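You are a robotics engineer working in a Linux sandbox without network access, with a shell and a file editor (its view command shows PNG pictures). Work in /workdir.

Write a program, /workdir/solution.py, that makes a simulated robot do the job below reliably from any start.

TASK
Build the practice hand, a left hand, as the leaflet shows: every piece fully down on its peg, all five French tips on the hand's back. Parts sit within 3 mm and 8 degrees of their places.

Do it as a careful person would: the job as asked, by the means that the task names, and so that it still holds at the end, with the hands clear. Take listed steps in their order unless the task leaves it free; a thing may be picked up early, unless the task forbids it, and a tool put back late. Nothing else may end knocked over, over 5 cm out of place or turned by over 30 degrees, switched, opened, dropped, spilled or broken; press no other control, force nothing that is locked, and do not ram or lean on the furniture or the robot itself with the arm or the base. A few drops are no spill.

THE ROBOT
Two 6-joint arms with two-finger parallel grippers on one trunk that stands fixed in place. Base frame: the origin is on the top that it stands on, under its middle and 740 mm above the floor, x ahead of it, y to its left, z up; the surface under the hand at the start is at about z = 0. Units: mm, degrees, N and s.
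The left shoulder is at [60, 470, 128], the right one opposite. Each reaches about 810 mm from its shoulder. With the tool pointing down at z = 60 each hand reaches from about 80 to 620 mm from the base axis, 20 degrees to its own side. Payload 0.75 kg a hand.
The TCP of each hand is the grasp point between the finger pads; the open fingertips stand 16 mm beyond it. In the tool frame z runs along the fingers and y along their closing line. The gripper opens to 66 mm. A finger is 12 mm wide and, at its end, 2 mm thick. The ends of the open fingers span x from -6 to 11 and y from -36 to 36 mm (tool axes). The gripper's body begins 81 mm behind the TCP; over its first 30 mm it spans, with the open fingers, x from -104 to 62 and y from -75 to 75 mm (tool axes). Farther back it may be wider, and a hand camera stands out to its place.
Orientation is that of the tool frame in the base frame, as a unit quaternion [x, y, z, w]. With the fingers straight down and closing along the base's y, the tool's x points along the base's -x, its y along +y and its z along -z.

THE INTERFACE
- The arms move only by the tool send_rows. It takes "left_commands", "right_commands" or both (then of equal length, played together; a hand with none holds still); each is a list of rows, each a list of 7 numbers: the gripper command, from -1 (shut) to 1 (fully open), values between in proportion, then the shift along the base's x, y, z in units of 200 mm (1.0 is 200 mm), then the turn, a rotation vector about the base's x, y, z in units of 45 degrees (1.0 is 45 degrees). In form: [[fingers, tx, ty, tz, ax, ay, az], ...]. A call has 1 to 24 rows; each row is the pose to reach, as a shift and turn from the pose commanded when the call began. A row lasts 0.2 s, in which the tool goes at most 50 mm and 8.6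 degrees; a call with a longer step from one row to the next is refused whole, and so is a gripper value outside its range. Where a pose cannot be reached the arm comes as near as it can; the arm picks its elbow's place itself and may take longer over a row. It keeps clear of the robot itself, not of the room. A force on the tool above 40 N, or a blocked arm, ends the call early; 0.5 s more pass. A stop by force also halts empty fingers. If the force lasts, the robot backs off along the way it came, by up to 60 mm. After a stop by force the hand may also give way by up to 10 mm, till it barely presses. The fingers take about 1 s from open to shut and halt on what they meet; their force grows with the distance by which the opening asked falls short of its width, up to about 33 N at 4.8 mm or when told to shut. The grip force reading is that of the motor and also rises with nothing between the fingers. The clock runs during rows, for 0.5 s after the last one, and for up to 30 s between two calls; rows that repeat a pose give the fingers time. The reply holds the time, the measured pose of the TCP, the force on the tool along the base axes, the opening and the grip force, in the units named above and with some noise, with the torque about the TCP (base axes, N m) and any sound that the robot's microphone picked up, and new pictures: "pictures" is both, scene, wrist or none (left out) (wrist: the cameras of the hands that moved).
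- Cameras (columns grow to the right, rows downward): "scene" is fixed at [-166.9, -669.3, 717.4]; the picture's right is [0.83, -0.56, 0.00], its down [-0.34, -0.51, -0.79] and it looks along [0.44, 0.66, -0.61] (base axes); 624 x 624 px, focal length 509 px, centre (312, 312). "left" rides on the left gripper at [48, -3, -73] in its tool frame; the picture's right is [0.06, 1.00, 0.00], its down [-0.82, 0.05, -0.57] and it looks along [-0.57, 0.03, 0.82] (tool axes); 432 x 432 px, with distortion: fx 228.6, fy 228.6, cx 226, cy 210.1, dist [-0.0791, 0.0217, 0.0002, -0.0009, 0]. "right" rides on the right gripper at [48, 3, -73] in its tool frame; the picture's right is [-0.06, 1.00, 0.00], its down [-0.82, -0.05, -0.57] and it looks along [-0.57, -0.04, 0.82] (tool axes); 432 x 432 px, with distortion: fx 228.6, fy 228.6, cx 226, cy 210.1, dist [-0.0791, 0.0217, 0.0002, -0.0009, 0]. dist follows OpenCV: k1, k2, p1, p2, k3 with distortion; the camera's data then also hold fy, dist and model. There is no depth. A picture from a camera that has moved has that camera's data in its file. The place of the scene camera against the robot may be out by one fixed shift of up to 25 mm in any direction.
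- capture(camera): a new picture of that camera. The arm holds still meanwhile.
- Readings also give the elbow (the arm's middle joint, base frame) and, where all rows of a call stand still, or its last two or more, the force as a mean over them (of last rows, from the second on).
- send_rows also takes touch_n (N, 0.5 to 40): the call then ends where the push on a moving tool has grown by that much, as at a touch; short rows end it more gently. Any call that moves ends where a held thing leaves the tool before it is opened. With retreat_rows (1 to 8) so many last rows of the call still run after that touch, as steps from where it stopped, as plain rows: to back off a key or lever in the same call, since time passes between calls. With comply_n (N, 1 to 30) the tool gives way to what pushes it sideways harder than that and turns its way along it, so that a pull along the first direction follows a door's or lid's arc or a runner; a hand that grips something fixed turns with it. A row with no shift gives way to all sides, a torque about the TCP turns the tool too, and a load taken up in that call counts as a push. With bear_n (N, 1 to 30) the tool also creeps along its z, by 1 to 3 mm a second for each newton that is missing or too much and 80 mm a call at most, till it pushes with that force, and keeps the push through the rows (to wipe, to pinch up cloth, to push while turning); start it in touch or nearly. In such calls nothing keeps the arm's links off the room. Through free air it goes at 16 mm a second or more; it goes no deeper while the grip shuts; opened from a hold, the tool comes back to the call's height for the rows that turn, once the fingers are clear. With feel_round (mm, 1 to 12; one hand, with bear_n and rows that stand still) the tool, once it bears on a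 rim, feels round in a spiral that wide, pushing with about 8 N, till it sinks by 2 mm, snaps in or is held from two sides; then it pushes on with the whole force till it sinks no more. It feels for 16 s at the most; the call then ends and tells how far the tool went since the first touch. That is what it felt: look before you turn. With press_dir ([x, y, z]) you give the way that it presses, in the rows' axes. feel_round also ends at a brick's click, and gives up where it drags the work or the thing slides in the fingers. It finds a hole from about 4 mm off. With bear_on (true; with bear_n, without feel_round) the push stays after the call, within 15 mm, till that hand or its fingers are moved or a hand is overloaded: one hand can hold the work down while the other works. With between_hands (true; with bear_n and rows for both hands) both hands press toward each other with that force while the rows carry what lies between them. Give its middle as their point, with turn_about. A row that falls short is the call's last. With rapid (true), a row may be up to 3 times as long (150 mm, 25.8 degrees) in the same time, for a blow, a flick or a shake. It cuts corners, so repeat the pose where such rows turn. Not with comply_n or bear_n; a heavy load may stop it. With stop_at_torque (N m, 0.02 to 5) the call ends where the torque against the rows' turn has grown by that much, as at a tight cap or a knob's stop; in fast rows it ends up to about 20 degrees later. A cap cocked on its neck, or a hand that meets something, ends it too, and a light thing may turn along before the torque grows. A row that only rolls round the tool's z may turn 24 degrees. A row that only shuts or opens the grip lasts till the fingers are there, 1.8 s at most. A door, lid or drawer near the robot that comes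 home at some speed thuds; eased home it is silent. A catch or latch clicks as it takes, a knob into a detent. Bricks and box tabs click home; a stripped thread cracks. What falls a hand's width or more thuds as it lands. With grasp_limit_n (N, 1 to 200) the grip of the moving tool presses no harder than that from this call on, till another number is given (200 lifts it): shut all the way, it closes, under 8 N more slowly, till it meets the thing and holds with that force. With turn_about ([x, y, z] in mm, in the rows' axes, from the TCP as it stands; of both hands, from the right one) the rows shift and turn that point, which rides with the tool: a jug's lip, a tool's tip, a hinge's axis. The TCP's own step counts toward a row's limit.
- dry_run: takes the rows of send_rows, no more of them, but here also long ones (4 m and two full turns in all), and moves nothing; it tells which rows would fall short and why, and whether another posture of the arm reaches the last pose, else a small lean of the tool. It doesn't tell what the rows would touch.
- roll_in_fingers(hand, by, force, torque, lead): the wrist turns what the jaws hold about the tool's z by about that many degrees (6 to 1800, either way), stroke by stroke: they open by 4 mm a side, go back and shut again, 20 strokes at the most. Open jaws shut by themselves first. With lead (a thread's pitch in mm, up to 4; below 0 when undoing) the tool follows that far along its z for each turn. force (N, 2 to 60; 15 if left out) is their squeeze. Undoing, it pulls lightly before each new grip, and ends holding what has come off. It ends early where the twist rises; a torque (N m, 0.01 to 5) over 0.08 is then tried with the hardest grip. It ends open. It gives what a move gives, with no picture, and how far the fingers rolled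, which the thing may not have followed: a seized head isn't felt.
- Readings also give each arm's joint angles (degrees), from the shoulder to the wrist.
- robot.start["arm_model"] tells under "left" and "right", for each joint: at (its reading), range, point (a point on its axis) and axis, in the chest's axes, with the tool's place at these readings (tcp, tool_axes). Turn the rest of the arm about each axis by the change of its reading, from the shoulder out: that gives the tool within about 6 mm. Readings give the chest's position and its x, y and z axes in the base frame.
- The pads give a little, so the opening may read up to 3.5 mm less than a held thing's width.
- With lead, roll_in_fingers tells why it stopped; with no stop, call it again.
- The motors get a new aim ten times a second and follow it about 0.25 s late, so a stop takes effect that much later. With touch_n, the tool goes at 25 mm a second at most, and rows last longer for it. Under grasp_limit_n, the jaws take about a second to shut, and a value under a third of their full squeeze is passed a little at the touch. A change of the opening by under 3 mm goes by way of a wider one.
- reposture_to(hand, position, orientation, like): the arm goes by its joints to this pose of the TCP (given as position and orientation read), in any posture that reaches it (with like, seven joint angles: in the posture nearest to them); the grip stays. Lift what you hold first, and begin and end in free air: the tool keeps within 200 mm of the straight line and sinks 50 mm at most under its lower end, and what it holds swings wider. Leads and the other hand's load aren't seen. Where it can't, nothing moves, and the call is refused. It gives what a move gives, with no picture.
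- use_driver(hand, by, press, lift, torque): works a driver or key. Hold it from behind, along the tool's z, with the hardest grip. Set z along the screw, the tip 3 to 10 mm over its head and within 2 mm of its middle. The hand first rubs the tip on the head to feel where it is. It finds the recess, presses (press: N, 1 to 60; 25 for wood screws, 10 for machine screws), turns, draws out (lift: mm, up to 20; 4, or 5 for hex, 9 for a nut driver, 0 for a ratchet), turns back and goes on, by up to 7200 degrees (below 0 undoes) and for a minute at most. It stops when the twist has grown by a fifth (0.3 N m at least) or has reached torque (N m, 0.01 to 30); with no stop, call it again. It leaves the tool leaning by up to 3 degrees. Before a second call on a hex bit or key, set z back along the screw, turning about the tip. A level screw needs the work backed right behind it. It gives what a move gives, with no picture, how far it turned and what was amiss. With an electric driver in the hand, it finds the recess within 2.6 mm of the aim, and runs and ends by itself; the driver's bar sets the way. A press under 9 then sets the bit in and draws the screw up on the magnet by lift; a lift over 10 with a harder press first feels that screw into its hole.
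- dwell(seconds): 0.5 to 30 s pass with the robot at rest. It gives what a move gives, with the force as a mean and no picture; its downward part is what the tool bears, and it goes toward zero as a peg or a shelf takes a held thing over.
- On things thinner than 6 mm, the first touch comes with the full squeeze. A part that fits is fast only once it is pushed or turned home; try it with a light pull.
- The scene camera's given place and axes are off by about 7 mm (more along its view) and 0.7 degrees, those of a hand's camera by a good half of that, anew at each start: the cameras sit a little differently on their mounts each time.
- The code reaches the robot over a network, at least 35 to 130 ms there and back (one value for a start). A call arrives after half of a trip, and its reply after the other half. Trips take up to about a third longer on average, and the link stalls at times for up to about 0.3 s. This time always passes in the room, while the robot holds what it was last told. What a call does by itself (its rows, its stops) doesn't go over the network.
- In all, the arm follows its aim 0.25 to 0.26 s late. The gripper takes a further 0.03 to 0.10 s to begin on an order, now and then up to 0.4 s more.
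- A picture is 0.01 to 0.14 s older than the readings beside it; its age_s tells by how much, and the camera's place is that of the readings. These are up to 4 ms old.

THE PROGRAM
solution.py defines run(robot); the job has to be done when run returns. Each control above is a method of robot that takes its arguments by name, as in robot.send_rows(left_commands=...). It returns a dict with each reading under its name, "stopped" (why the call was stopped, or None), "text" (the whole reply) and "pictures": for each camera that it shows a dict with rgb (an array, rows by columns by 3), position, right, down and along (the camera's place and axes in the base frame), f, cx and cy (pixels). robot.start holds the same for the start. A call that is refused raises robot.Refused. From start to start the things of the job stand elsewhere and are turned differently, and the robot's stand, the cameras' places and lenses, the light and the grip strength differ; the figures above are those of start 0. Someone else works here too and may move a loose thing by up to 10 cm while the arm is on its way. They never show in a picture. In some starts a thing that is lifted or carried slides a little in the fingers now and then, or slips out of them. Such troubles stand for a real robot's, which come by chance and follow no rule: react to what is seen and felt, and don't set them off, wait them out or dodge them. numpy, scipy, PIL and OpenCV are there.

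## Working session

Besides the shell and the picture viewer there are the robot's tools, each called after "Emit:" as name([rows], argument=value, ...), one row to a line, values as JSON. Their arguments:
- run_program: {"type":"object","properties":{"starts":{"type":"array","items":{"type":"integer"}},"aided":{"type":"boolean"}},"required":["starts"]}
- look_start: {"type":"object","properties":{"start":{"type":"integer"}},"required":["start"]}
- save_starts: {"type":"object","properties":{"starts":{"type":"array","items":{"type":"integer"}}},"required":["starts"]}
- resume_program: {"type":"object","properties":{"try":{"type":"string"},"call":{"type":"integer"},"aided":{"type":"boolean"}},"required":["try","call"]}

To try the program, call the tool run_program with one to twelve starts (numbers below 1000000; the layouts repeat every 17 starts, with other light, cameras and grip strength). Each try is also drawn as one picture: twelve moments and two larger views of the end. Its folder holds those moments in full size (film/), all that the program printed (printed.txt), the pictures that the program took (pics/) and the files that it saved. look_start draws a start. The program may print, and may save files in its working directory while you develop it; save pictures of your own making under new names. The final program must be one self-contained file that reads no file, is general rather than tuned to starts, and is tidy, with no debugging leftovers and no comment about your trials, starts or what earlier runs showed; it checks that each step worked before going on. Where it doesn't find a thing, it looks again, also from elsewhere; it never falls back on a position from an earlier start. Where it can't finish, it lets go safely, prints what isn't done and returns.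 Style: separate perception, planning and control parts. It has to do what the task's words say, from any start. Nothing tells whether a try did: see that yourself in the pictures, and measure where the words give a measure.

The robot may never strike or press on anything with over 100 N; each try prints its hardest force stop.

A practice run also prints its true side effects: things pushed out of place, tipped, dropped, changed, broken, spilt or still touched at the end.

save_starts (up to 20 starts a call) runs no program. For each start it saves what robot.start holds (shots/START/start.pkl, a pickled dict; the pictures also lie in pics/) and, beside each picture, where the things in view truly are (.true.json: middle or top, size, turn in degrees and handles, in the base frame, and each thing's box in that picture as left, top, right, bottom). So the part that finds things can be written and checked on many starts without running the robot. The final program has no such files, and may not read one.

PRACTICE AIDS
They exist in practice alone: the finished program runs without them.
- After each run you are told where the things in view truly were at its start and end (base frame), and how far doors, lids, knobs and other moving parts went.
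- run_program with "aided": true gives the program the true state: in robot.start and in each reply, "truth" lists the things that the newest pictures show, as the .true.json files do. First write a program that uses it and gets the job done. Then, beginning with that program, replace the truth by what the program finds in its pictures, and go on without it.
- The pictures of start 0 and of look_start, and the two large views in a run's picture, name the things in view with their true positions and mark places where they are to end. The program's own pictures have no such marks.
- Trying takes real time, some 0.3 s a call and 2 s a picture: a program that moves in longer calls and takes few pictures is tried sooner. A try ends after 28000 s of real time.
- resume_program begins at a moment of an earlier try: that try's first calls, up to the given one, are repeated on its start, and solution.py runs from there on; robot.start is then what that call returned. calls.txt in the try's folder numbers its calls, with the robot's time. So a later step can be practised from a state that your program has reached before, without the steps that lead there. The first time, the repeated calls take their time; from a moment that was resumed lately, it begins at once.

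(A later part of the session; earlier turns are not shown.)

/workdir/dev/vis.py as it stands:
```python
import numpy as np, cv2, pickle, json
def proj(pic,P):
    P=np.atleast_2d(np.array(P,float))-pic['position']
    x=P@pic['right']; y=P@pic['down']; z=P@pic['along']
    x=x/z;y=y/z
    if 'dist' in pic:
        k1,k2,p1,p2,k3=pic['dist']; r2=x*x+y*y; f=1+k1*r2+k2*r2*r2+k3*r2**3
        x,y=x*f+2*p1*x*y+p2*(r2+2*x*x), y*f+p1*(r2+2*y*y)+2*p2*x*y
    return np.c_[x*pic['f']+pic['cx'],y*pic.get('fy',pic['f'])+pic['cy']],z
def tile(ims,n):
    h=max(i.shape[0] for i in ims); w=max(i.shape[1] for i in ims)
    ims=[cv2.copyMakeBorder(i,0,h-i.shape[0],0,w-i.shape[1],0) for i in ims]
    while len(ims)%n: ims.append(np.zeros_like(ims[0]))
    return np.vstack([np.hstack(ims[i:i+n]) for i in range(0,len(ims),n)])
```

View /workdir/pics/a.png

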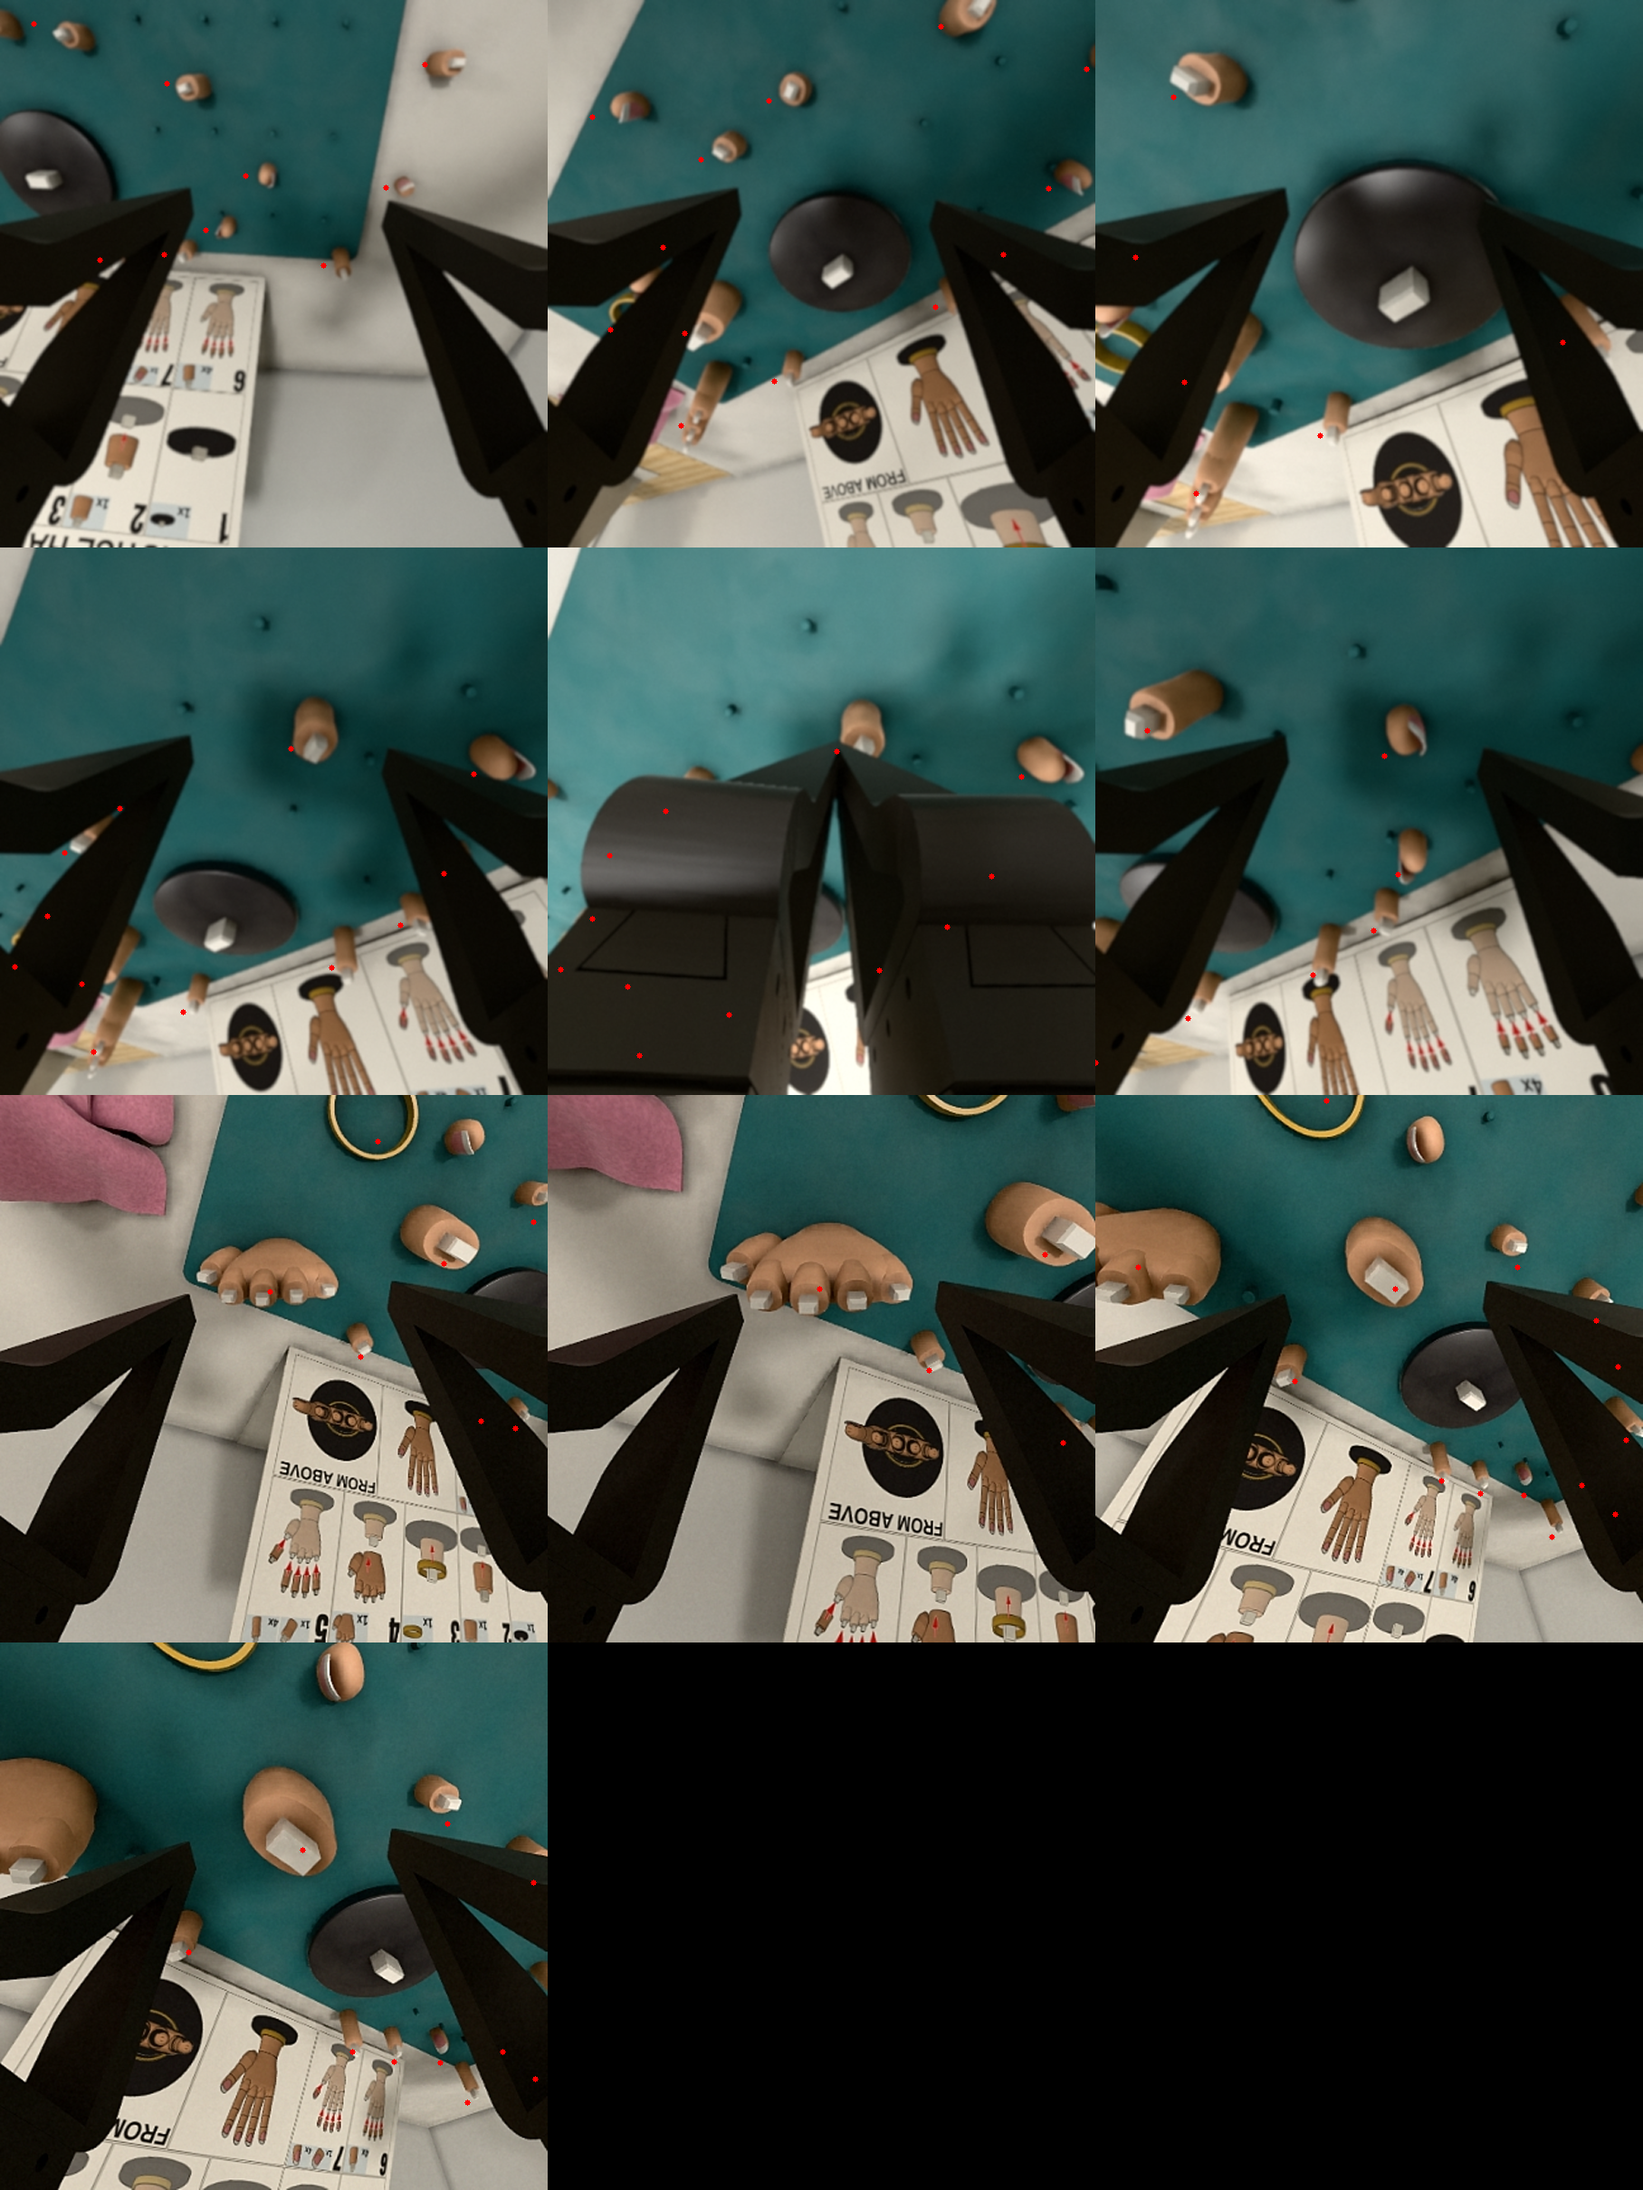

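```bash
cd /workdir
cat > dev/kin.py <<'EOF'
import numpy as np
from scipy.spatial.transform import Rotation as Ro
def rz(a): c,s=np.cos(a),np.sin(a); return np.array([[c,-s,0],[s,c,0],[0,0,1.]])
def ry(a): c,s=np.cos(a),np.sin(a); return np.array([[c,0,s],[0,1.,0],[-s,0,c]])
def rx(a): c,s=np.cos(a),np.sin(a); return np.array([[1.,0,0],[0,c,-s],[0,s,c]])
SG={'left':-1,'right':1}
L1,L2,L3=305.9,300.0,199.7
def fk(h,q,frames=False):
    s=SG[h]; q=np.radians(q); p=np.array([60.,-470*s,128.]); ax=[];pt=[]
    R=rz(s*q[0]); ax.append(np.array([0,0,s*1.]));pt.append(p)
    ax.append(R[:,1]);pt.append(p); R=R@ry(q[1]); p=p+R[:,2]*L1
    ax.append(R[:,1]);pt.append(p); R=R@ry(q[2]); p=p+R[:,2]*L2
    ax.append(s*R[:,2]);pt.append(p); R=R@rz(s*q[3])
    ax.append(R[:,1]);pt.append(p); R=R@ry(q[4])
    ax.append(s*R[:,2]);pt.append(p); R=R@rz(s*q[5]); p=p+R[:,2]*L3
    return (p,R,np.array(ax),np.array(pt)) if frames else (p,R)
def ik(h,p,R,flip=False):
    s=SG[h]; w=np.asarray(p)-R[:,2]*L3-np.array([60.,-470*s,128.])
    a=np.arctan2(w[1],w[0]); r=np.hypot(w[0],w[1]); d=np.hypot(r,w[2])
    c=(d*d-L1*L1-L2*L2)/(2*L1*L2)
    if abs(c)>1: return None
    e=np.arccos(c); b=np.arctan2(r,w[2])-np.arctan2(L2*np.sin(e),L1+L2*np.cos(e))
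    M=(rz(a)@ry(b+e)).T@R
    q5=np.arccos(np.clip(M[2,2],-1,1)); q4=np.arctan2(M[1,2],M[0,2]); q6=np.arctan2(M[2,1],-M[2,0])
    return np.degrees([s*a,b,e,s*q4,q5,s*q6])
def joints(r,h): return np.delete(np.array(r[h+'_joint angles'],float),2)
def pose(r,h): return np.array(r[h+'_position'],float), Ro.from_quat(r[h+'_orientation']).as_matrix()
def toolR(yaw,tilt=0,roll=0):
    return rz(np.radians(yaw))@ry(-np.radians(tilt))@np.diag([-1.,1,-1])@rz(np.radians(roll))
EOF
cd dev; python3 -c "
from kin import *
import pickle,cv2
from vis import *
for s in range(0,17,2):
    r=pickle.load(open(f'../shots/{s}/start.pkl','rb'))
    for h in ('left','right'):
        p,R=pose(r,h); p2,R2=fk(h,joints(r,h)); c=r['pictures'][h]
        Rc=np.c_[c['right'],c['down'],c['along']]
        print(s,h,(p-p2).round(1),Ro.from_matrix(R@R2.T).as_rotvec(degrees=True).round(2),(R.T@(c['position']-p)).round(1),Ro.from_matrix(R.T@Rc).as_rotvec(degrees=True).round(1),c['f'],c['fy'],c['cx'],c['cy'],c['dist'][:2],r['arm_model'][h]['point'][1], r['chest position'])
L=pickle.load(open('../runs/003_start6/log.pkl','rb'))
a=L[4]['pictures']['left']['rgb'][100:200,200:320,::-1]; b=L[-2]['pictures']['right']['rgb'][90:190,270:390,::-1]
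c=L[6]['pictures']['left']['rgb'][90:190,190:310,::-1]; d=L[-4]['pictures']['right']['rgb'][90:190,130:250,::-1]
cv2.imwrite('../pics/a.png',cv2.resize(tile([a,b,c,d],2),None,fx=5,fy=5,interpolation=cv2.INTER_NEAREST))
"
```

```text
0 left [ 48.  -34.8   6.3] [-0.11 -0.14  0.01] [ 46.8  -3.4 -72.3] [-28.2 -26.3  83.7] 228.6 228.6 226.0 210.1 [-0.0791  0.0217] [60.0, 470.0, 0.0] [-0.0, 0.1, 128.0]
0 right [59.8  0.3 -2. ] [-0.02 -0.07  0.04] [ 48.    2.2 -73.3] [-26.9 -28.5  90.3] 228.6 228.6 226.0 210.1 [-0.0791  0.0217] [60.0, -470.0, 0.0] [-0.0, 0.1, 128.0]
2 left [ 53.9 -25.9   3.9] [-0.03 -0.13  0.08] [ 48.3  -3.3 -72.3] [-27.9 -26.4  83.7] 228.6 228.6 226.0 210.1 [-0.0791  0.0217] [60.0, 470.0, 0.0] [0.2, 0.1, 128.0]
2 right [60.   0.4 -2.1] [-0.01 -0.05 -0.01] [ 47.9   3.2 -73.1] [-26.7 -28.5  90.2] 228.6 228.6 226.0 210.1 [-0.0791  0.0217] [60.0, -470.0, 0.0] [0.2, 0.1, 128.0]
4 left [ 38.8 -45.1  -7.3] [-0.11 -0.09 -0.03] [ 48.6  -4.  -72.4] [-28.1 -26.4  83.6] 228.6 228.6 226.0 210.1 [-0.0791  0.0217] [60.0, 470.0, 0.0] [0.0, 0.0, 128.2]
4 right [ 23.5  44.7 -32.7] [-0.05 -0.02 -0.07] [ 48.1   3.4 -73.1] [-26.9 -28.5  90.2] 228.6 228.6 226.0 210.1 [-0.0791  0.0217] [60.0, -470.0, 0.0] [0.0, 0.0, 128.2]
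6 left [ 38.3 -45.1  -9.2] [-0.07 -0.04 -0.01] [ 47.6  -1.7 -72.2] [-28.2 -26.5  83.7] 228.6 228.6 226.0 210.1 [-0.0791  0.0217] [60.0, 470.0, 0.0] [-0.1, 0.1, 127.8]
6 right [ 19.4  37.5 -42.8] [-0.03 -0.1   0.01] [ 47.8   2.5 -73. ] [-26.8 -28.6  90.3] 228.6 228.6 226.0 210.1 [-0.0791  0.0217] [60.0, -470.0, 0.0] [-0.1, 0.1, 127.8]
8 left [57.6 -9.7 13.8] [ 0.06 -0.07  0.11] [ 47.7  -3.8 -72.5] [-28.1 -26.4  83.6] 228.6 228.6 226.0 210.1 [-0.0791  0.0217] [60.0, 470.0, 0.0] [0.1, -0.0, 127.9]
8 right [59.9 -0.1 -2.1] [-0.01  0.05 -0.14] [ 48.2   3.  -73.2] [-27.  -28.5  90.1] 228.6 228.6 226.0 210.1 [-0.0791  0.0217] [60.0, -470.0, 0.0] [0.1, -0.0, 127.9]
10 left [ 45.4 -37.6 -10.2] [-0.03 -0.08  0.07] [ 47.   -2.7 -72.6] [-28.  -26.4  83.7] 228.6 228.6 226.0 210.1 [-0.0791  0.0217] [60.0, 470.0, 0.0] [0.2, -0.2, 128.0]
10 right [ 23.6  44.3 -32. ] [-0.08 -0.07 -0.07] [ 47.7   2.3 -73.1] [-26.9 -28.4  90.2] 228.6 228.6 226.0 210.1 [-0.0791  0.0217] [60.0, -470.0, 0.0] [0.2, -0.2, 128.0]
12 left [ 47.9 -36.    0.3] [-0.07 -0.1   0.11] [ 49.1  -3.5 -72.3] [-28.1 -26.4  83.6] 228.6 228.6 226.0 210.1 [-0.0791  0.0217] [60.0, 470.0, 0.0] [0.0, -0.2, 128.1]
12 right [ 15.5  32.3 -48. ] [-0.03 -0.02 -0.1 ] [ 48.1   3.5 -73. ] [-26.9 -28.4  90.1] 228.6 228.6 226.0 210.1 [-0.0791  0.0217] [60.0, -470.0, 0.0] [0.0, -0.2, 128.1]
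14 left [59.5 -1.7  6.1] [-0.04  0.05  0.13] [ 48.7  -3.5 -72.5] [-28.1 -26.4  83.7] 228.6 228.6 226.0 210.1 [-0.0791  0.0217] [60.0, 470.0, 0.0] [-0.0, -0.1, 127.9]
14 right [ 16.5  35.3 -45.1] [-0.02 -0.08  0.04] [ 47.8   3.5 -73.2] [-26.9 -28.3  90.2] 228.6 228.6 226.0 210.1 [-0.0791  0.0217] [60.0, -470.0, 0.0] [-0.0, -0.1, 127.9]
16 left [ 47.3 -36.7  -2.9] [ 0.01 -0.07 -0.03] [ 47.   -2.8 -72.4] [-28.1 -26.4  83.6] 228.6 228.6 226.0 210.1 [-0.0791  0.0217] [60.0, 470.0, 0.0] [0.2, -0.0, 127.9]
16 right [ 23.6  34.8 -42.4] [-0.01 -0.12 -0.07] [ 47.8   2.4 -73.4] [-26.9 -28.5  90.2] 228.6 228.6 226.0 210.1 [-0.0791  0.0217] [60.0, -470.0, 0.0] [0.2, -0.0, 127.9]
```

View /workdir/pics/a.png

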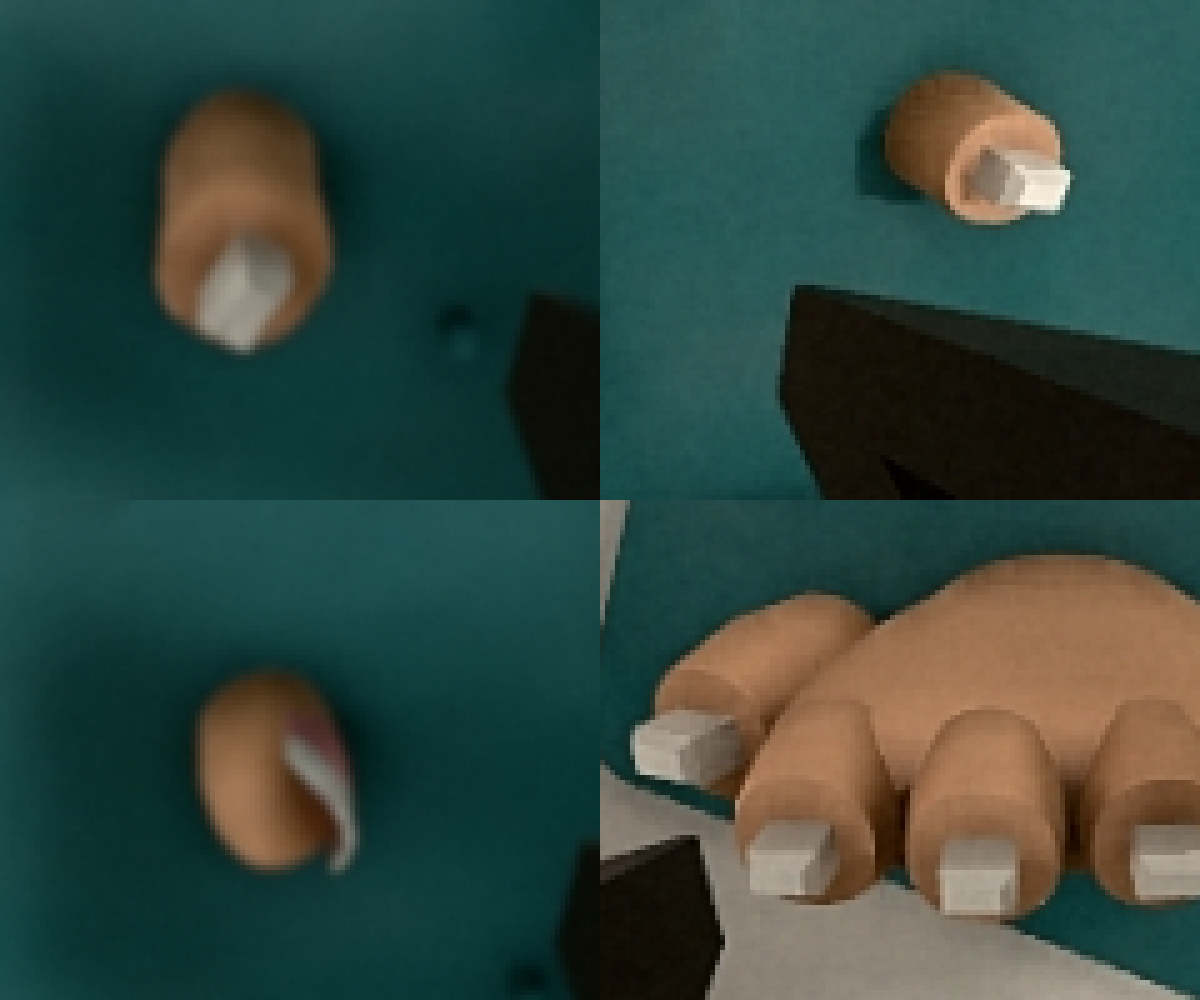

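```bash
cd /workdir; python3 - <<'EOF'
s=open('dev/kin.py').read()
s=s.replace("R=R@ry(q[1]); p=p+R[:,2]*L1","R=R@ry(q[1]); p=p+R@np.array([59.55,0,300.])")
s=s.replace("    M=(rz(a)@ry(b+e)).T@R\n","    b-=OFF; e+=OFF\n    M=(rz(a)@ry(b+e)).T@R\n")
s=s.replace("L1,L2,L3=305.9,300.0,199.7","L1,L2,L3=float(np.hypot(59.55,300)),300.0,199.7\nOFF=np.arctan2(59.55,300)")
open('dev/kin.py','w').write(s)
EOF
cd dev; python3 -c "
from kin import *
import pickle
E=[]
for s in range(0,17):
    r=pickle.load(open(f'../shots/{s}/start.pkl','rb'))
    for h in ('left','right'):
        p,R=pose(r,h); p2,R2=fk(h,joints(r,h)); E.append(np.r_[p-p2,ik(h,p,R)-joints(r,h)])
print(np.mean(E,0).round(2),np.std(E,0).round(2))
"
cat > bot.py <<'EOF'
import numpy as np, pickle, time
from kin import *
class Bot:
    def __init__(s,robot):
        s.robot=robot; s.r=robot.start; s.log=[]; s.pics=[]
        s.cmd={h:pose(s.r,h) for h in('left','right')}
        s.g={'left':1,'right':1}
    def rows(s,h,poses,g=None,**k):
        p0,R0=s.cmd[h]
        if g is not None: s.g[h]=g
        rows=[[float(x) for x in [s.g[h],*((p-p0)/200),*(Ro.from_matrix(R@R0.T).as_rotvec(degrees=True)/45)]] for p,R in poses]
        s.r=s.robot.send_rows(**{h+'_commands':rows},**k)
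        s.cmd[h]=poses[-1]
        s.log.append((h,s.cmd[h],{a:b for a,b in s.r.items() if a!='pictures'}))
        if s.r['stopped']: print('STOP',s.r['stopped'])
        return s.r
    def go(s,h,p,R,g=None,v=30,hold=0,**k):
        p0,R0=s.cmd[h]; p=np.array(p,float); d=p-p0; rv=Ro.from_matrix(R@R0.T).as_rotvec()
        n=int(max(1,np.ceil(np.linalg.norm(d)/v),np.ceil(np.degrees(np.linalg.norm(rv))/7)))
        P=[(p0+d*(i+1)/n,Ro.from_rotvec(rv*(i+1)/n).as_matrix()@R0) for i in range(n)]+[(p,R)]*hold
        for i in range(0,len(P),20): s.rows(h,P[i:i+20],g,**k)
        return s.r
    def goq(s,h,q,g=None,hold=0,**k):
        q0=ik(h,*s.cmd[h]); q=np.array(q,float); n=1
        while True:
            P=[fk(h,q0+(q-q0)*i/n) for i in range(n+1)]
            if all(np.linalg.norm(a[0]-b[0])<40 and Ro.from_matrix(a[1]@b[1].T).magnitude()<np.radians(8) for a,b in zip(P,P[1:])): break
            n+=1
        P=P[1:]+[P[-1]]*hold
        for i in range(0,len(P),18): s.rows(h,P[i:i+18],g,**k)
        return s.r
    def cap(s,c):
        r=s.robot.capture(camera=c); s.pics.append(dict(cam=c,pic=r['pictures'][c],truth=r.get('truth'),read={a:b for a,b in s.r.items() if a not in('pictures','truth')})); return r
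    def save(s): pickle.dump(dict(log=s.log,pics=s.pics),open('log.pkl','wb'))
EOF
cat > ../solution.py <<'EOF'
import sys; sys.path.insert(0,'/workdir/dev')
from bot import *
def run(robot):
    b=Bot(robot)
    b.go('right',[300,-400,250],toolR(0))
    h='left'
    p=np.array([300,60,220.]); R=toolR(-90,30)
    b.goq(h,ik(h,p,R))
    def rep(tag):
        qc=ik(h,*b.cmd[h]); q=joints(b.r,h); pm,Rm=pose(b.r,h)
        print(tag,'%.1f'%b.r['clock'],'dq',(q-qc).round(2),'q',ik(h,pm,Rm).round(2),'dp',(pm-b.cmd[h][0]).round(1),b.r[h+'_wrist_force'])
    rep('arr')
    for i in range(4):
        b.r=robot.dwell(seconds=1+2*i); rep('dwell')
    q0=ik(h,p,R)
    for j in range(6):
        for d in [0.3,0.6,1.0,1.5,2,1.5,1,.5,0,-.5,-1,-1.5,-2,0]:
            q=q0.copy(); q[j]+=d*(1 if j<3 else 2); b.goq(h,q); rep('j%d %.1f'%(j,q[j]-q0[j]))
    b.save()
EOF
```

```text
[ 0.02  0.1   0.07  0.01 -0.   -0.02 -0.04 -0.01  0.05] [0.22 0.2  0.28 0.04 0.1  0.19 0.05 0.11 0.05]
```

Emit:
run_program(starts=[6])

```text
start 6: the program ran to its end; ended at 92 s after 90 calls; force stops 0; side effects: none; picture: runs/004_start6/film.png
truly, at the start (base frame, mm): wrist piece middle [285.0, -145.0, 37.0], turned -90.0 degrees; gold cuff middle [236.0, -240.0, 12.0], turned 89.0 degrees; palm piece middle [366.0, -270.0, 56.0], turned -66.0 degrees; long finger joint middle [243.0, 154.0, 30.0], turned -71.0 degrees; short finger joint middle [208.0, 57.0, 22.0], turned 110.0 degrees; fingertip middle [317.0, 214.0, 22.0], turned 162.0 degrees; long finger joint middle [410.0, 299.0, 30.0], turned -154.0 degrees; short finger joint middle [410.0, 121.0, 22.0], turned -159.0 degrees; fingertip middle [323.0, 352.0, 16.0], turned -59.0 degrees; long finger joint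 middle [416.0, 50.0, 30.0], turned -96.0 degrees; short finger joint middle [221.0, -88.0, 22.0], turned 124.0 degrees; fingertip middle [377.0, 171.0, 22.0], turned -4.0 degrees; long finger joint middle [218.0, 356.0, 24.0], turned 94.0 degrees; short finger joint middle [201.0, -4.0, 22.0], turned 12.0 degrees; fingertip middle [136.0, -35.0, 22.0], turned 103.0 degrees; thumb joint middle [402.0, -150.0, 26.0], turned -30.0 degrees
truly, at the end (base frame, mm): wrist piece middle [285.0, -145.0, 37.0], turned -90.0 degrees; gold cuff middle [236.0, -240.0, 12.0], turned 89.0 degrees; palm piece middle [366.0, -270.0, 56.0], turned -66.0 degrees; long finger joint middle [243.0, 154.0, 30.0], turned -71.0 degrees; short finger joint middle [208.0, 57.0, 22.0], turned 110.0 degrees; fingertip middle [317.0, 214.0, 22.0], turned 162.0 degrees; long finger joint middle [410.0, 299.0, 30.0], turned -154.0 degrees; short finger joint middle [410.0, 121.0, 22.0], turned -159.0 degrees; fingertip middle [323.0, 352.0, 16.0], turned -59.0 degrees; long finger joint middle [416.0, 50.0, 30.0], turned -96.0 degrees; short finger joint middle [221.0, -88.0, 22.0], turned 124.0 degrees; fingertip middle [377.0, 171.0, 22.0], turned -4.0 degrees; long finger joint middle [218.0, 356.0, 24.0], turned 94.0 degrees; short finger joint middle [201.0, -4.0, 22.0], turned 12.0 degrees; fingertip middle [136.0, -35.0, 22.0], turned 103.0 degrees; thumb joint middle [402.0, -150.0, 26.0], turned -30.0 degrees
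[-1.5  3.2 -3.6] [-3.5, 5.5, -2.5]
j4 -2.0 78.1 dq [-0.57  0.46 -0.2   0.82  1.63 -0.72] q [ 51.78   6.98  88.26  21.14  61.66 -44.36] dp [-1.5  2.9 -3.4] [-2.4, 4.2, -1.9]
j4 -3.0 78.8 dq [-0.57  0.46 -0.2   0.92  1.73 -0.72] q [ 51.75   7.04  88.19  21.14  60.74 -44.39] dp [-1.2  2.9 -3.6] [-3.1, 4.8, -2.6]
j4 -4.0 79.6 dq [-0.57  0.46 -0.2   0.92  1.63 -0.82] q [ 51.7    7.09  88.17  21.29  59.64 -44.45] dp [-0.8  2.5 -3.8] [-1.6, 2.8, -1.0]
j4 0.0 80.4 dq [-0.57  0.46 -0.2   0.92  1.03 -0.62] q [ 51.74   7.09  88.13  21.26  63.08 -44.23] dp [ 0.2  1.1 -2.4] [-1.0, 1.9, -0.3]
j5 0.6 81.2 dq [-0.47  0.46 -0.3   0.92  1.13 -0.92] q [ 51.78   7.    88.26  21.19  62.96 -43.87] dp [ 0.   1.3 -2.5] [-2.4, 1.9, -1.1]
j5 1.2 81.9 dq [-0.47  0.46 -0.3   0.92  1.13 -1.22] q [ 51.73   7.05  88.2   21.3   63.07 -43.75] dp [ 0.   1.3 -2.5] [0.7, -0.4, 0.5]
j5 2.0 82.7 dq [-0.47  0.46 -0.2   0.92  1.03 -1.12] q [ 51.71   7.03  88.26  21.37  62.97 -42.81] dp [ 0.1  1.2 -2.5] [0.3, -0.6, 0.9]
j5 3.0 83.5 dq [-0.47  0.46 -0.2   0.92  0.93 -1.12] q [ 51.75   7.    88.31  21.29  62.84 -41.69] dp [ 0.2  1.1 -2.5] [1.9, -1.1, 1.0]
j5 4.0 84.3 dq [-0.47  0.46 -0.2   0.92  0.93 -1.02] q [ 51.77   7.05  88.22  21.21  62.91 -40.62] dp [ 0.3  1.  -2.5] [0.6, -1.6, 2.0]
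j5 3.0 85.1 dq [-0.47  0.46 -0.2   1.02  0.93 -0.32] q [ 51.76   7.03  88.27  21.29  62.83 -41.01] dp [ 0.3  0.9 -2.5] [1.0, -1.1, 2.1]
j5 2.0 86.0 dq [-0.47  0.46 -0.2   1.32  1.03 -0.92] q [ 51.76   7.05  88.23  21.57  63.01 -42.56] dp [-0.7  0.6 -2.3] [-1.2, 0.8, -1.0]
j5 1.0 86.8 dq [-0.47  0.46 -0.2   0.92  1.13 -0.22] q [ 51.8    7.03  88.27  21.09  63.08 -42.71] dp [-0.2  1.6 -3. ] [-0.3, 0.7, 0.6]
j5 0.0 87.6 dq [-0.47  0.46 -0.2   1.12  1.33 -0.72] q [ 51.73   7.    88.28  21.53  63.27 -44.37] dp [-1.2  1.6 -2.6] [-1.6, 2.1, -0.1]
j5 -1.0 88.4 dq [-0.47  0.46 -0.2   1.02  1.53 -0.52] q [ 51.73   7.05  88.28  21.44  63.5  -45.15] dp [-1.5  2.2 -3.3] [-3.2, 3.9, -2.5]
j5 -2.0 89.1 dq [-0.57  0.46 -0.2   1.02  1.43 -0.52] q [ 51.74   7.09  88.19  21.4   63.39 -46.23] dp [-1.   1.7 -3. ] [-1.4, 2.2, -0.3]
j5 -3.0 89.9 dq [-0.57  0.46 -0.2   1.12  1.23 -0.72] q [ 51.78   7.04  88.27  21.33  63.1  -47.24] dp [-0.6  1.3 -2.8] [0.0, -0.5, 1.8]
j5 -4.0 90.8 dq [-0.57  0.46 -0.2   1.32  1.43 -0.82] q [ 51.73   7.07  88.24  21.69  63.41 -48.43] dp [-1.7  1.4 -2.9] [-0.3, 1.4, 0.1]
j5 0.0 91.7 dq [-0.57  0.46 -0.2   1.12  1.23 -1.12] q [ 51.72   7.08  88.24  21.51  63.2  -44.82] dp [-0.7  1.3 -2.9] [-1.1, 1.1, -1.0]
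```

```bash
cd /workdir; cut -c1-125 runs/004_start6/printed.txt | head -72
```

```text
arr 6.6 dq [-0.77 -0.04 -0.5   0.82  1.53 -0.12] q [ 51.42   6.47  87.99  21.18  63.48 -43.9 ] dp [1.4 3.9 3. ] [0.2, -0.2, 3
dwell 8.2 dq [-0.77 -0.04 -0.4   0.92  1.33 -0.42] q [ 51.49   6.49  88.1   21.08  63.36 -44.02] dp [1.2 3.8 2.1] [0.9, -0.6,
dwell 11.7 dq [-0.77 -0.04 -0.3   0.92  1.33 -0.42] q [ 51.51   6.48  88.32  21.24  63.16 -44.12] dp [0.7 3.6 1.2] [-0.2, 0.2
dwell 17.3 dq [-0.67  0.06 -0.2   0.92  1.33 -0.52] q [ 51.59   6.53  88.42  21.23  63.1  -44.07] dp [0.1 3.3 0.2] [-0.5, -0.
dwell 24.9 dq [-0.67  0.06 -0.1   0.92  1.33 -0.52] q [ 51.6    6.67  88.33  21.24  63.3  -44.12] dp [-0.1  3.3 -0.6] [0.3, 1
j0 0.3 25.6 dq [-0.77  0.06 -0.1   0.92  1.23 -0.52] q [ 51.84   6.64  88.38  21.18  63.23 -44.04] dp [ 0.5  3.7 -0.6] [0.6, 
j0 0.6 26.4 dq [-0.67  0.06 -0.1   0.82  1.23 -0.42] q [ 52.2    6.71  88.34  21.15  63.28 -44.18] dp [ 0.2  3.4 -1. ] [-0.8,
j0 1.0 27.2 dq [-0.87  0.16 -0.1   1.02  1.33 -0.42] q [ 52.34   6.71  88.44  21.37  63.24 -44.13] dp [ 1.5  4.2 -1.4] [-2.8,
j0 1.5 28.0 dq [-0.87  0.16 -0.1   1.02  1.23 -0.52] q [ 52.84   6.8   88.35  21.3   63.15 -44.2 ] dp [ 2.1  3.7 -1.5] [-0.2,
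j0 2.0 28.8 dq [-0.77  0.16 -0.1   0.92  1.53 -0.52] q [ 53.51   6.69  88.51  21.16  63.33 -44.14] dp [ 0.4  4.3 -2.1] [-3.3,
j0 1.5 29.5 dq [-0.27  0.26 -0.1   1.32  1.53 -0.82] q [ 53.53   6.75  88.43  21.59  63.35 -44.4 ] dp [-4.2  1.2 -1.5] [-2.2,
j0 1.0 30.3 dq [-0.07  0.26 -0.1   1.22  1.23 -0.82] q [ 53.11   6.74  88.43  21.68  63.12 -44.56] dp [-4.4  0.2 -1.1] [0.5, 
j0 0.5 31.1 dq [-0.07  0.26 -0.1   1.02  1.33 -0.82] q [ 52.68   6.85  88.28  21.36  63.37 -44.42] dp [-4.4  0.5 -1.6] [-0.9,
j0 0.0 31.9 dq [-0.17  0.26 -0.1   1.02  1.13 -0.82] q [ 52.08   6.8   88.35  21.37  63.11 -44.49] dp [-3.3  0.5 -1.4] [-0.1,
j0 -0.5 32.6 dq [-0.07  0.26 -0.2   0.92  1.13 -0.72] q [ 51.71   6.83  88.34  21.29  63.06 -44.43] dp [-3.9 -0.1 -1.6] [-0.1
j0 -1.0 33.4 dq [-0.17  0.26 -0.2   1.02  1.13 -0.62] q [ 51.11   6.78  88.41  21.4   63.   -44.33] dp [-3.4  0.2 -1.4] [-1.2
j0 -1.5 34.4 dq [-0.17  0.26 -0.2   1.12  1.43 -0.72] q [ 50.65   6.72  88.51  21.48  63.18 -44.36] dp [-4.7  0.6 -1.7] [-1.9
j0 -2.0 35.2 dq [-0.07  0.26 -0.2   1.02  1.23 -0.62] q [ 50.24   6.88  88.27  21.31  63.19 -44.28] dp [-4.3 -0.3 -1.7] [-2.5
j0 0.0 36.0 dq [-0.57  0.26 -0.2   0.92  1.23 -0.52] q [ 51.7    6.78  88.37  21.11  63.13 -44.04] dp [-0.1  2.7 -1.7] [-0.8,
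j1 0.3 36.7 dq [-0.57  0.16 -0.2   0.92  1.03 -0.52] q [ 51.7    6.95  88.38  21.14  62.96 -44.11] dp [ 0.1  2.5 -0.4] [-1.2,
j1 0.6 37.6 dq [-0.57  0.26 -0.2   1.22  1.53 -0.72] q [ 51.63   7.38  88.37  21.65  63.43 -44.56] dp [-1.6  2.6 -1.4] [-2.4,
j1 1.0 38.4 dq [-0.57 -0.04 -0.2   1.02  0.93 -0.72] q [ 51.68   7.46  88.32  21.36  62.91 -44.37] dp [-0.1  2.1  1.8] [0.9, 
j1 1.5 39.2 dq [-0.57  0.16 -0.2   1.12  1.23 -0.72] q [ 51.67   8.16  88.42  21.49  63.05 -44.44] dp [-0.8  2.3 -0.4] [-1.4,
j1 2.0 40.0 dq [-0.57  0.16 -0.2   1.02  1.13 -0.72] q [ 51.65   8.68  88.4   21.43  63.07 -44.53] dp [-0.5  2.4 -0.5] [-1.3,
j1 1.5 40.7 dq [-0.57  0.66 -0.2   1.02  1.23 -0.72] q [ 51.71   8.64  88.46  21.26  63.03 -44.34] dp [-0.2  2.1 -4.8] [1.3, 
j1 1.0 41.5 dq [-0.57  1.16 -0.2   0.92  1.23 -0.72] q [ 51.71   8.64  88.46  21.26  63.03 -44.34] dp [ 0.3  1.5 -9. ] [1.6, 
j1 0.5 42.3 dq [-0.57  1.36 -0.2   0.92  1.23 -0.72] q [ 51.71   8.38  88.34  21.22  63.16 -44.32] dp [  0.5   1.2 -10.4] [2.
j1 0.0 43.1 dq [-0.57  1.56 -0.2   0.92  1.43 -0.72] q [ 51.72   8.05  88.36  21.19  63.36 -44.38] dp [  0.2   1.5 -12.2] [1.
j1 -0.5 43.8 dq [-0.57  1.46 -0.2   0.92  1.53 -0.72] q [ 51.66   7.51  88.31  21.25  63.5  -44.42] dp [  0.3   1.8 -11.6] [2
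j1 -1.0 44.6 dq [-0.57  1.36 -0.2   0.92  1.43 -0.72] q [ 51.64   6.95  88.24  21.33  63.54 -44.51] dp [  0.3   1.6 -10.6] [3
j1 -1.5 45.4 dq [-0.57  1.26 -0.2   0.92  1.23 -0.72] q [ 51.68   6.4   88.24  21.24  63.23 -44.41] dp [  1.    0.9 -10. ] [3
j1 -2.0 46.2 dq [-0.57  1.36 -0.2   1.22  1.33 -0.72] q [ 51.73   5.91  88.37  21.52  63.29 -44.28] dp [ -0.4   0.5 -10.7] [2
j1 0.0 47.0 dq [-0.57  0.06 -0.2   1.12  1.13 -0.72] q [ 51.73   6.6   88.29  21.36  63.06 -44.3 ] dp [-0.7  2.   0.7] [-1.5,
j2 0.3 47.8 dq [-0.57  0.16 -0.5   1.02  1.13 -0.72] q [ 51.67   6.68  88.36  21.41  63.05 -44.41] dp [0.2 1.4 1.6] [1.1, -1.
j2 0.6 48.5 dq [-0.57  0.16 -0.5   0.92  1.03 -0.72] q [ 51.7    6.59  88.81  21.31  62.82 -44.37] dp [0.4 1.4 1.5] [0.6, -1.
j2 1.0 49.3 dq [-0.57  0.16 -0.4   1.12  0.93 -0.72] q [ 51.67   6.74  89.03  21.48  63.03 -44.39] dp [0.2 1.  1.5] [0.5, -0.
j2 1.5 50.1 dq [-0.57  0.16 -0.4   1.22  1.13 -0.72] q [ 51.68   6.66  89.66  21.56  62.96 -44.42] dp [-0.2  1.1  1.4] [1.0, 
j2 2.0 50.9 dq [-0.57  0.16 -0.3   1.12  0.93 -0.72] q [ 51.65   6.75  90.14  21.65  62.88 -44.51] dp [0.1 0.7 1.1] [1.7, -0.
j2 1.5 51.7 dq [-0.57  0.26  0.1   0.92  1.33 -0.62] q [ 51.73   6.76  90.17  21.1   63.3  -44.2 ] dp [-1.4  3.9 -3.5] [-3.5,
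j2 1.0 52.4 dq [-0.57  0.26  0.2   0.82  1.43 -0.62] q [ 51.67   6.75  89.81  21.23  63.33 -44.39] dp [-1.7  4.3 -4.2] [-3.8,
j2 0.5 53.2 dq [-0.57  0.26  0.3   1.12  1.43 -0.62] q [ 51.69   6.82  89.25  21.51  63.41 -44.27] dp [-2.4  3.6 -4.3] [-3.8,
j2 0.0 54.0 dq [-0.57  0.26  0.4   1.12  1.03 -0.62] q [ 51.7    6.85  88.82  21.46  62.98 -44.26] dp [-1.4  2.9 -4.6] [-2.1,
j2 -0.5 54.8 dq [-0.57  0.36  0.2   1.12  1.23 -0.62] q [ 51.72   6.93  88.13  21.49  63.24 -44.25] dp [-1.8  2.7 -4.3] [-2.4
j2 -1.0 55.7 dq [-0.57  0.36  0.3   1.12  1.13 -0.62] q [ 51.71   6.9   87.82  21.46  63.09 -44.24] dp [-1.6  3.  -5.2] [-3.8
j2 -1.5 56.4 dq [-0.57  0.36  0.1   1.12  1.33 -0.62] q [ 51.7    6.89  87.12  21.52  63.33 -44.34] dp [-1.8  2.9 -4.2] [-4.0
j2 -2.0 57.2 dq [-0.57  0.36  0.    1.12  1.43 -0.62] q [ 51.71   6.91  86.54  21.43  63.41 -44.27] dp [-1.7  2.9 -4. ] [-3.3
j2 0.0 58.0 dq [-0.57  0.36 -0.3   1.02  0.73 -0.62] q [ 51.72   6.91  88.19  21.37  62.72 -44.25] dp [ 0.7  0.6 -0.8] [1.5, 
j3 0.6 58.8 dq [-0.57  0.36 -0.2   0.92  1.03 -0.82] q [ 51.73   6.9   88.33  21.8   62.96 -44.51] dp [ 0.1  1.8 -2. ] [-1.2,
j3 1.2 59.5 dq [-0.57  0.36 -0.2   1.12  1.13 -0.82] q [ 51.76   6.87  88.42  22.55  62.94 -44.55] dp [-0.5  1.6 -2.2] [-1.3,
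j3 2.0 60.3 dq [-0.57  0.36 -0.2   1.12  1.13 -0.92] q [ 51.68   6.92  88.34  23.57  63.05 -44.73] dp [-0.5  1.5 -1.8] [0.9, 
j3 3.0 61.1 dq [-0.57  0.36 -0.2   0.92  1.43 -0.92] q [ 51.74   6.89  88.4   24.14  63.26 -44.54] dp [-0.7  2.6 -2.7] [-1.7,
j3 4.0 61.9 dq [-0.57  0.36 -0.2   0.52  1.23 -0.72] q [ 51.74   6.88  88.4   24.73  63.06 -44.41] dp [ 0.7  2.9 -2.8] [1.4, 
j3 3.0 62.7 dq [-0.57  0.36 -0.2   1.52  1.03 -0.82] q [ 51.73   6.97  88.25  24.85  63.   -44.47] dp [-1.1  0.3 -1.2] [2.2, 
j3 2.0 63.4 dq [-0.57  0.36 -0.2   1.52  0.93 -0.92] q [ 51.76   6.9   88.36  23.75  62.86 -44.58] dp [-1.1  0.5 -1.4] [1.0, 
j3 1.0 64.2 dq [-0.57  0.36 -0.2   1.42  1.03 -0.82] q [ 51.75   6.97  88.24  22.63  63.1  -44.37] dp [-1.   0.8 -1.7] [-0.5,
j3 0.0 65.0 dq [-0.57  0.36 -0.2   1.22  1.23 -0.72] q [ 51.73   6.93  88.39  21.53  63.1  -44.33] dp [-1.1  1.6 -2.5] [-2.2,
j3 -1.0 65.8 dq [-0.57  0.36 -0.2   1.32  0.93 -0.72] q [ 51.68   6.93  88.4   20.71  62.84 -44.44] dp [-0.5  1.  -2.2] [1.4,
j3 -2.0 66.6 dq [-0.57  0.36 -0.2   1.22  1.03 -0.62] q [ 51.75   6.9   88.41  19.44  62.94 -44.24] dp [-0.7  1.5 -2.5] [-1.3
j3 -3.0 67.3 dq [-0.57  0.36 -0.2   1.32  1.43 -0.72] q [ 51.71   6.95  88.36  18.65  63.27 -44.41] dp [-1.6  1.8 -2.8] [-2.6
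j3 -4.0 68.1 dq [-0.57  0.36 -0.2   1.32  1.33 -0.72] q [ 51.7    6.97  88.29  17.65  63.31 -44.36] dp [-1.4  1.8 -2.7] [-1.4
j3 0.0 68.9 dq [-0.57  0.36 -0.2   1.02  1.33 -0.92] q [ 51.7    6.98  88.3   21.32  63.33 -44.5 ] dp [-0.7  2.3 -2.8] [0.3, 
j4 0.6 69.7 dq [-0.57  0.36 -0.1   1.12  0.73 -0.92] q [ 51.68   6.96  88.36  21.49  63.3  -44.67] dp [ 0.4  0.9 -2.1] [0.1, 
j4 1.2 70.6 dq [-0.57  0.36 -0.1   0.92  0.73 -0.82] q [ 51.69   6.94  88.41  21.34  63.84 -44.52] dp [ 0.7  1.2 -2.3] [1.1, 
j4 2.0 71.5 dq [-0.57  0.36 -0.1   1.02  0.83 -0.82] q [ 51.71   6.93  88.4   21.34  64.8  -44.47] dp [ 0.1  1.4 -2.3] [0.6, 
j4 3.0 72.4 dq [-0.57  0.46 -0.1   1.22  0.73 -0.92] q [ 51.72   6.97  88.41  21.62  65.69 -44.62] dp [-0.4  0.5 -2.2] [0.2, 
j4 4.0 73.4 dq [-0.57  0.46 -0.1   1.22  0.93 -1.12] q [ 51.73   6.96  88.39  21.56  66.81 -44.79] dp [-0.6  0.8 -2.1] [-0.8,
j4 3.0 74.2 dq [-0.57  0.46 -0.1   1.02  1.43 -0.92] q [ 51.78   6.96  88.38  21.24  66.33 -44.5 ] dp [-1.4  2.4 -3. ] [-2.3,
j4 2.0 74.9 dq [-0.57  0.46 -0.1   1.02  1.23 -0.92] q [ 51.77   6.92  88.41  21.23  65.14 -44.49] dp [-0.9  2.2 -2.8] [-0.1,
j4 1.0 75.7 dq [-0.57  0.46 -0.1   0.92  1.73 -0.82] q [ 51.77   6.97  88.34  21.19  64.69 -44.39] dp [-1.9  3.2 -3.5] [-3.6,
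j4 0.0 76.5 dq [-0.57  0.46 -0.2   0.92  1.63 -0.82] q [ 51.73   6.98  88.36  21.32  63.48 -44.46] dp [-1.4  2.7 -3.4] [-1.3,
j4 -1.0 77.3 dq [-0.57  0.46 -0.2   0.82  1.63 -0.72] q [ 51.75   6.92  88.41  21.18  62.53 -44.41] dp [-1.5  3.2 -3.6] [-3.5
j4 -2.0 78.1 dq [-0.57  0.46 -0.2   0.82  1.63 -0.72] q [ 51.78   6.98  88.26  21.14  61.66 -44.36] dp [-1.5  2.9 -3.4] [-2.4
```

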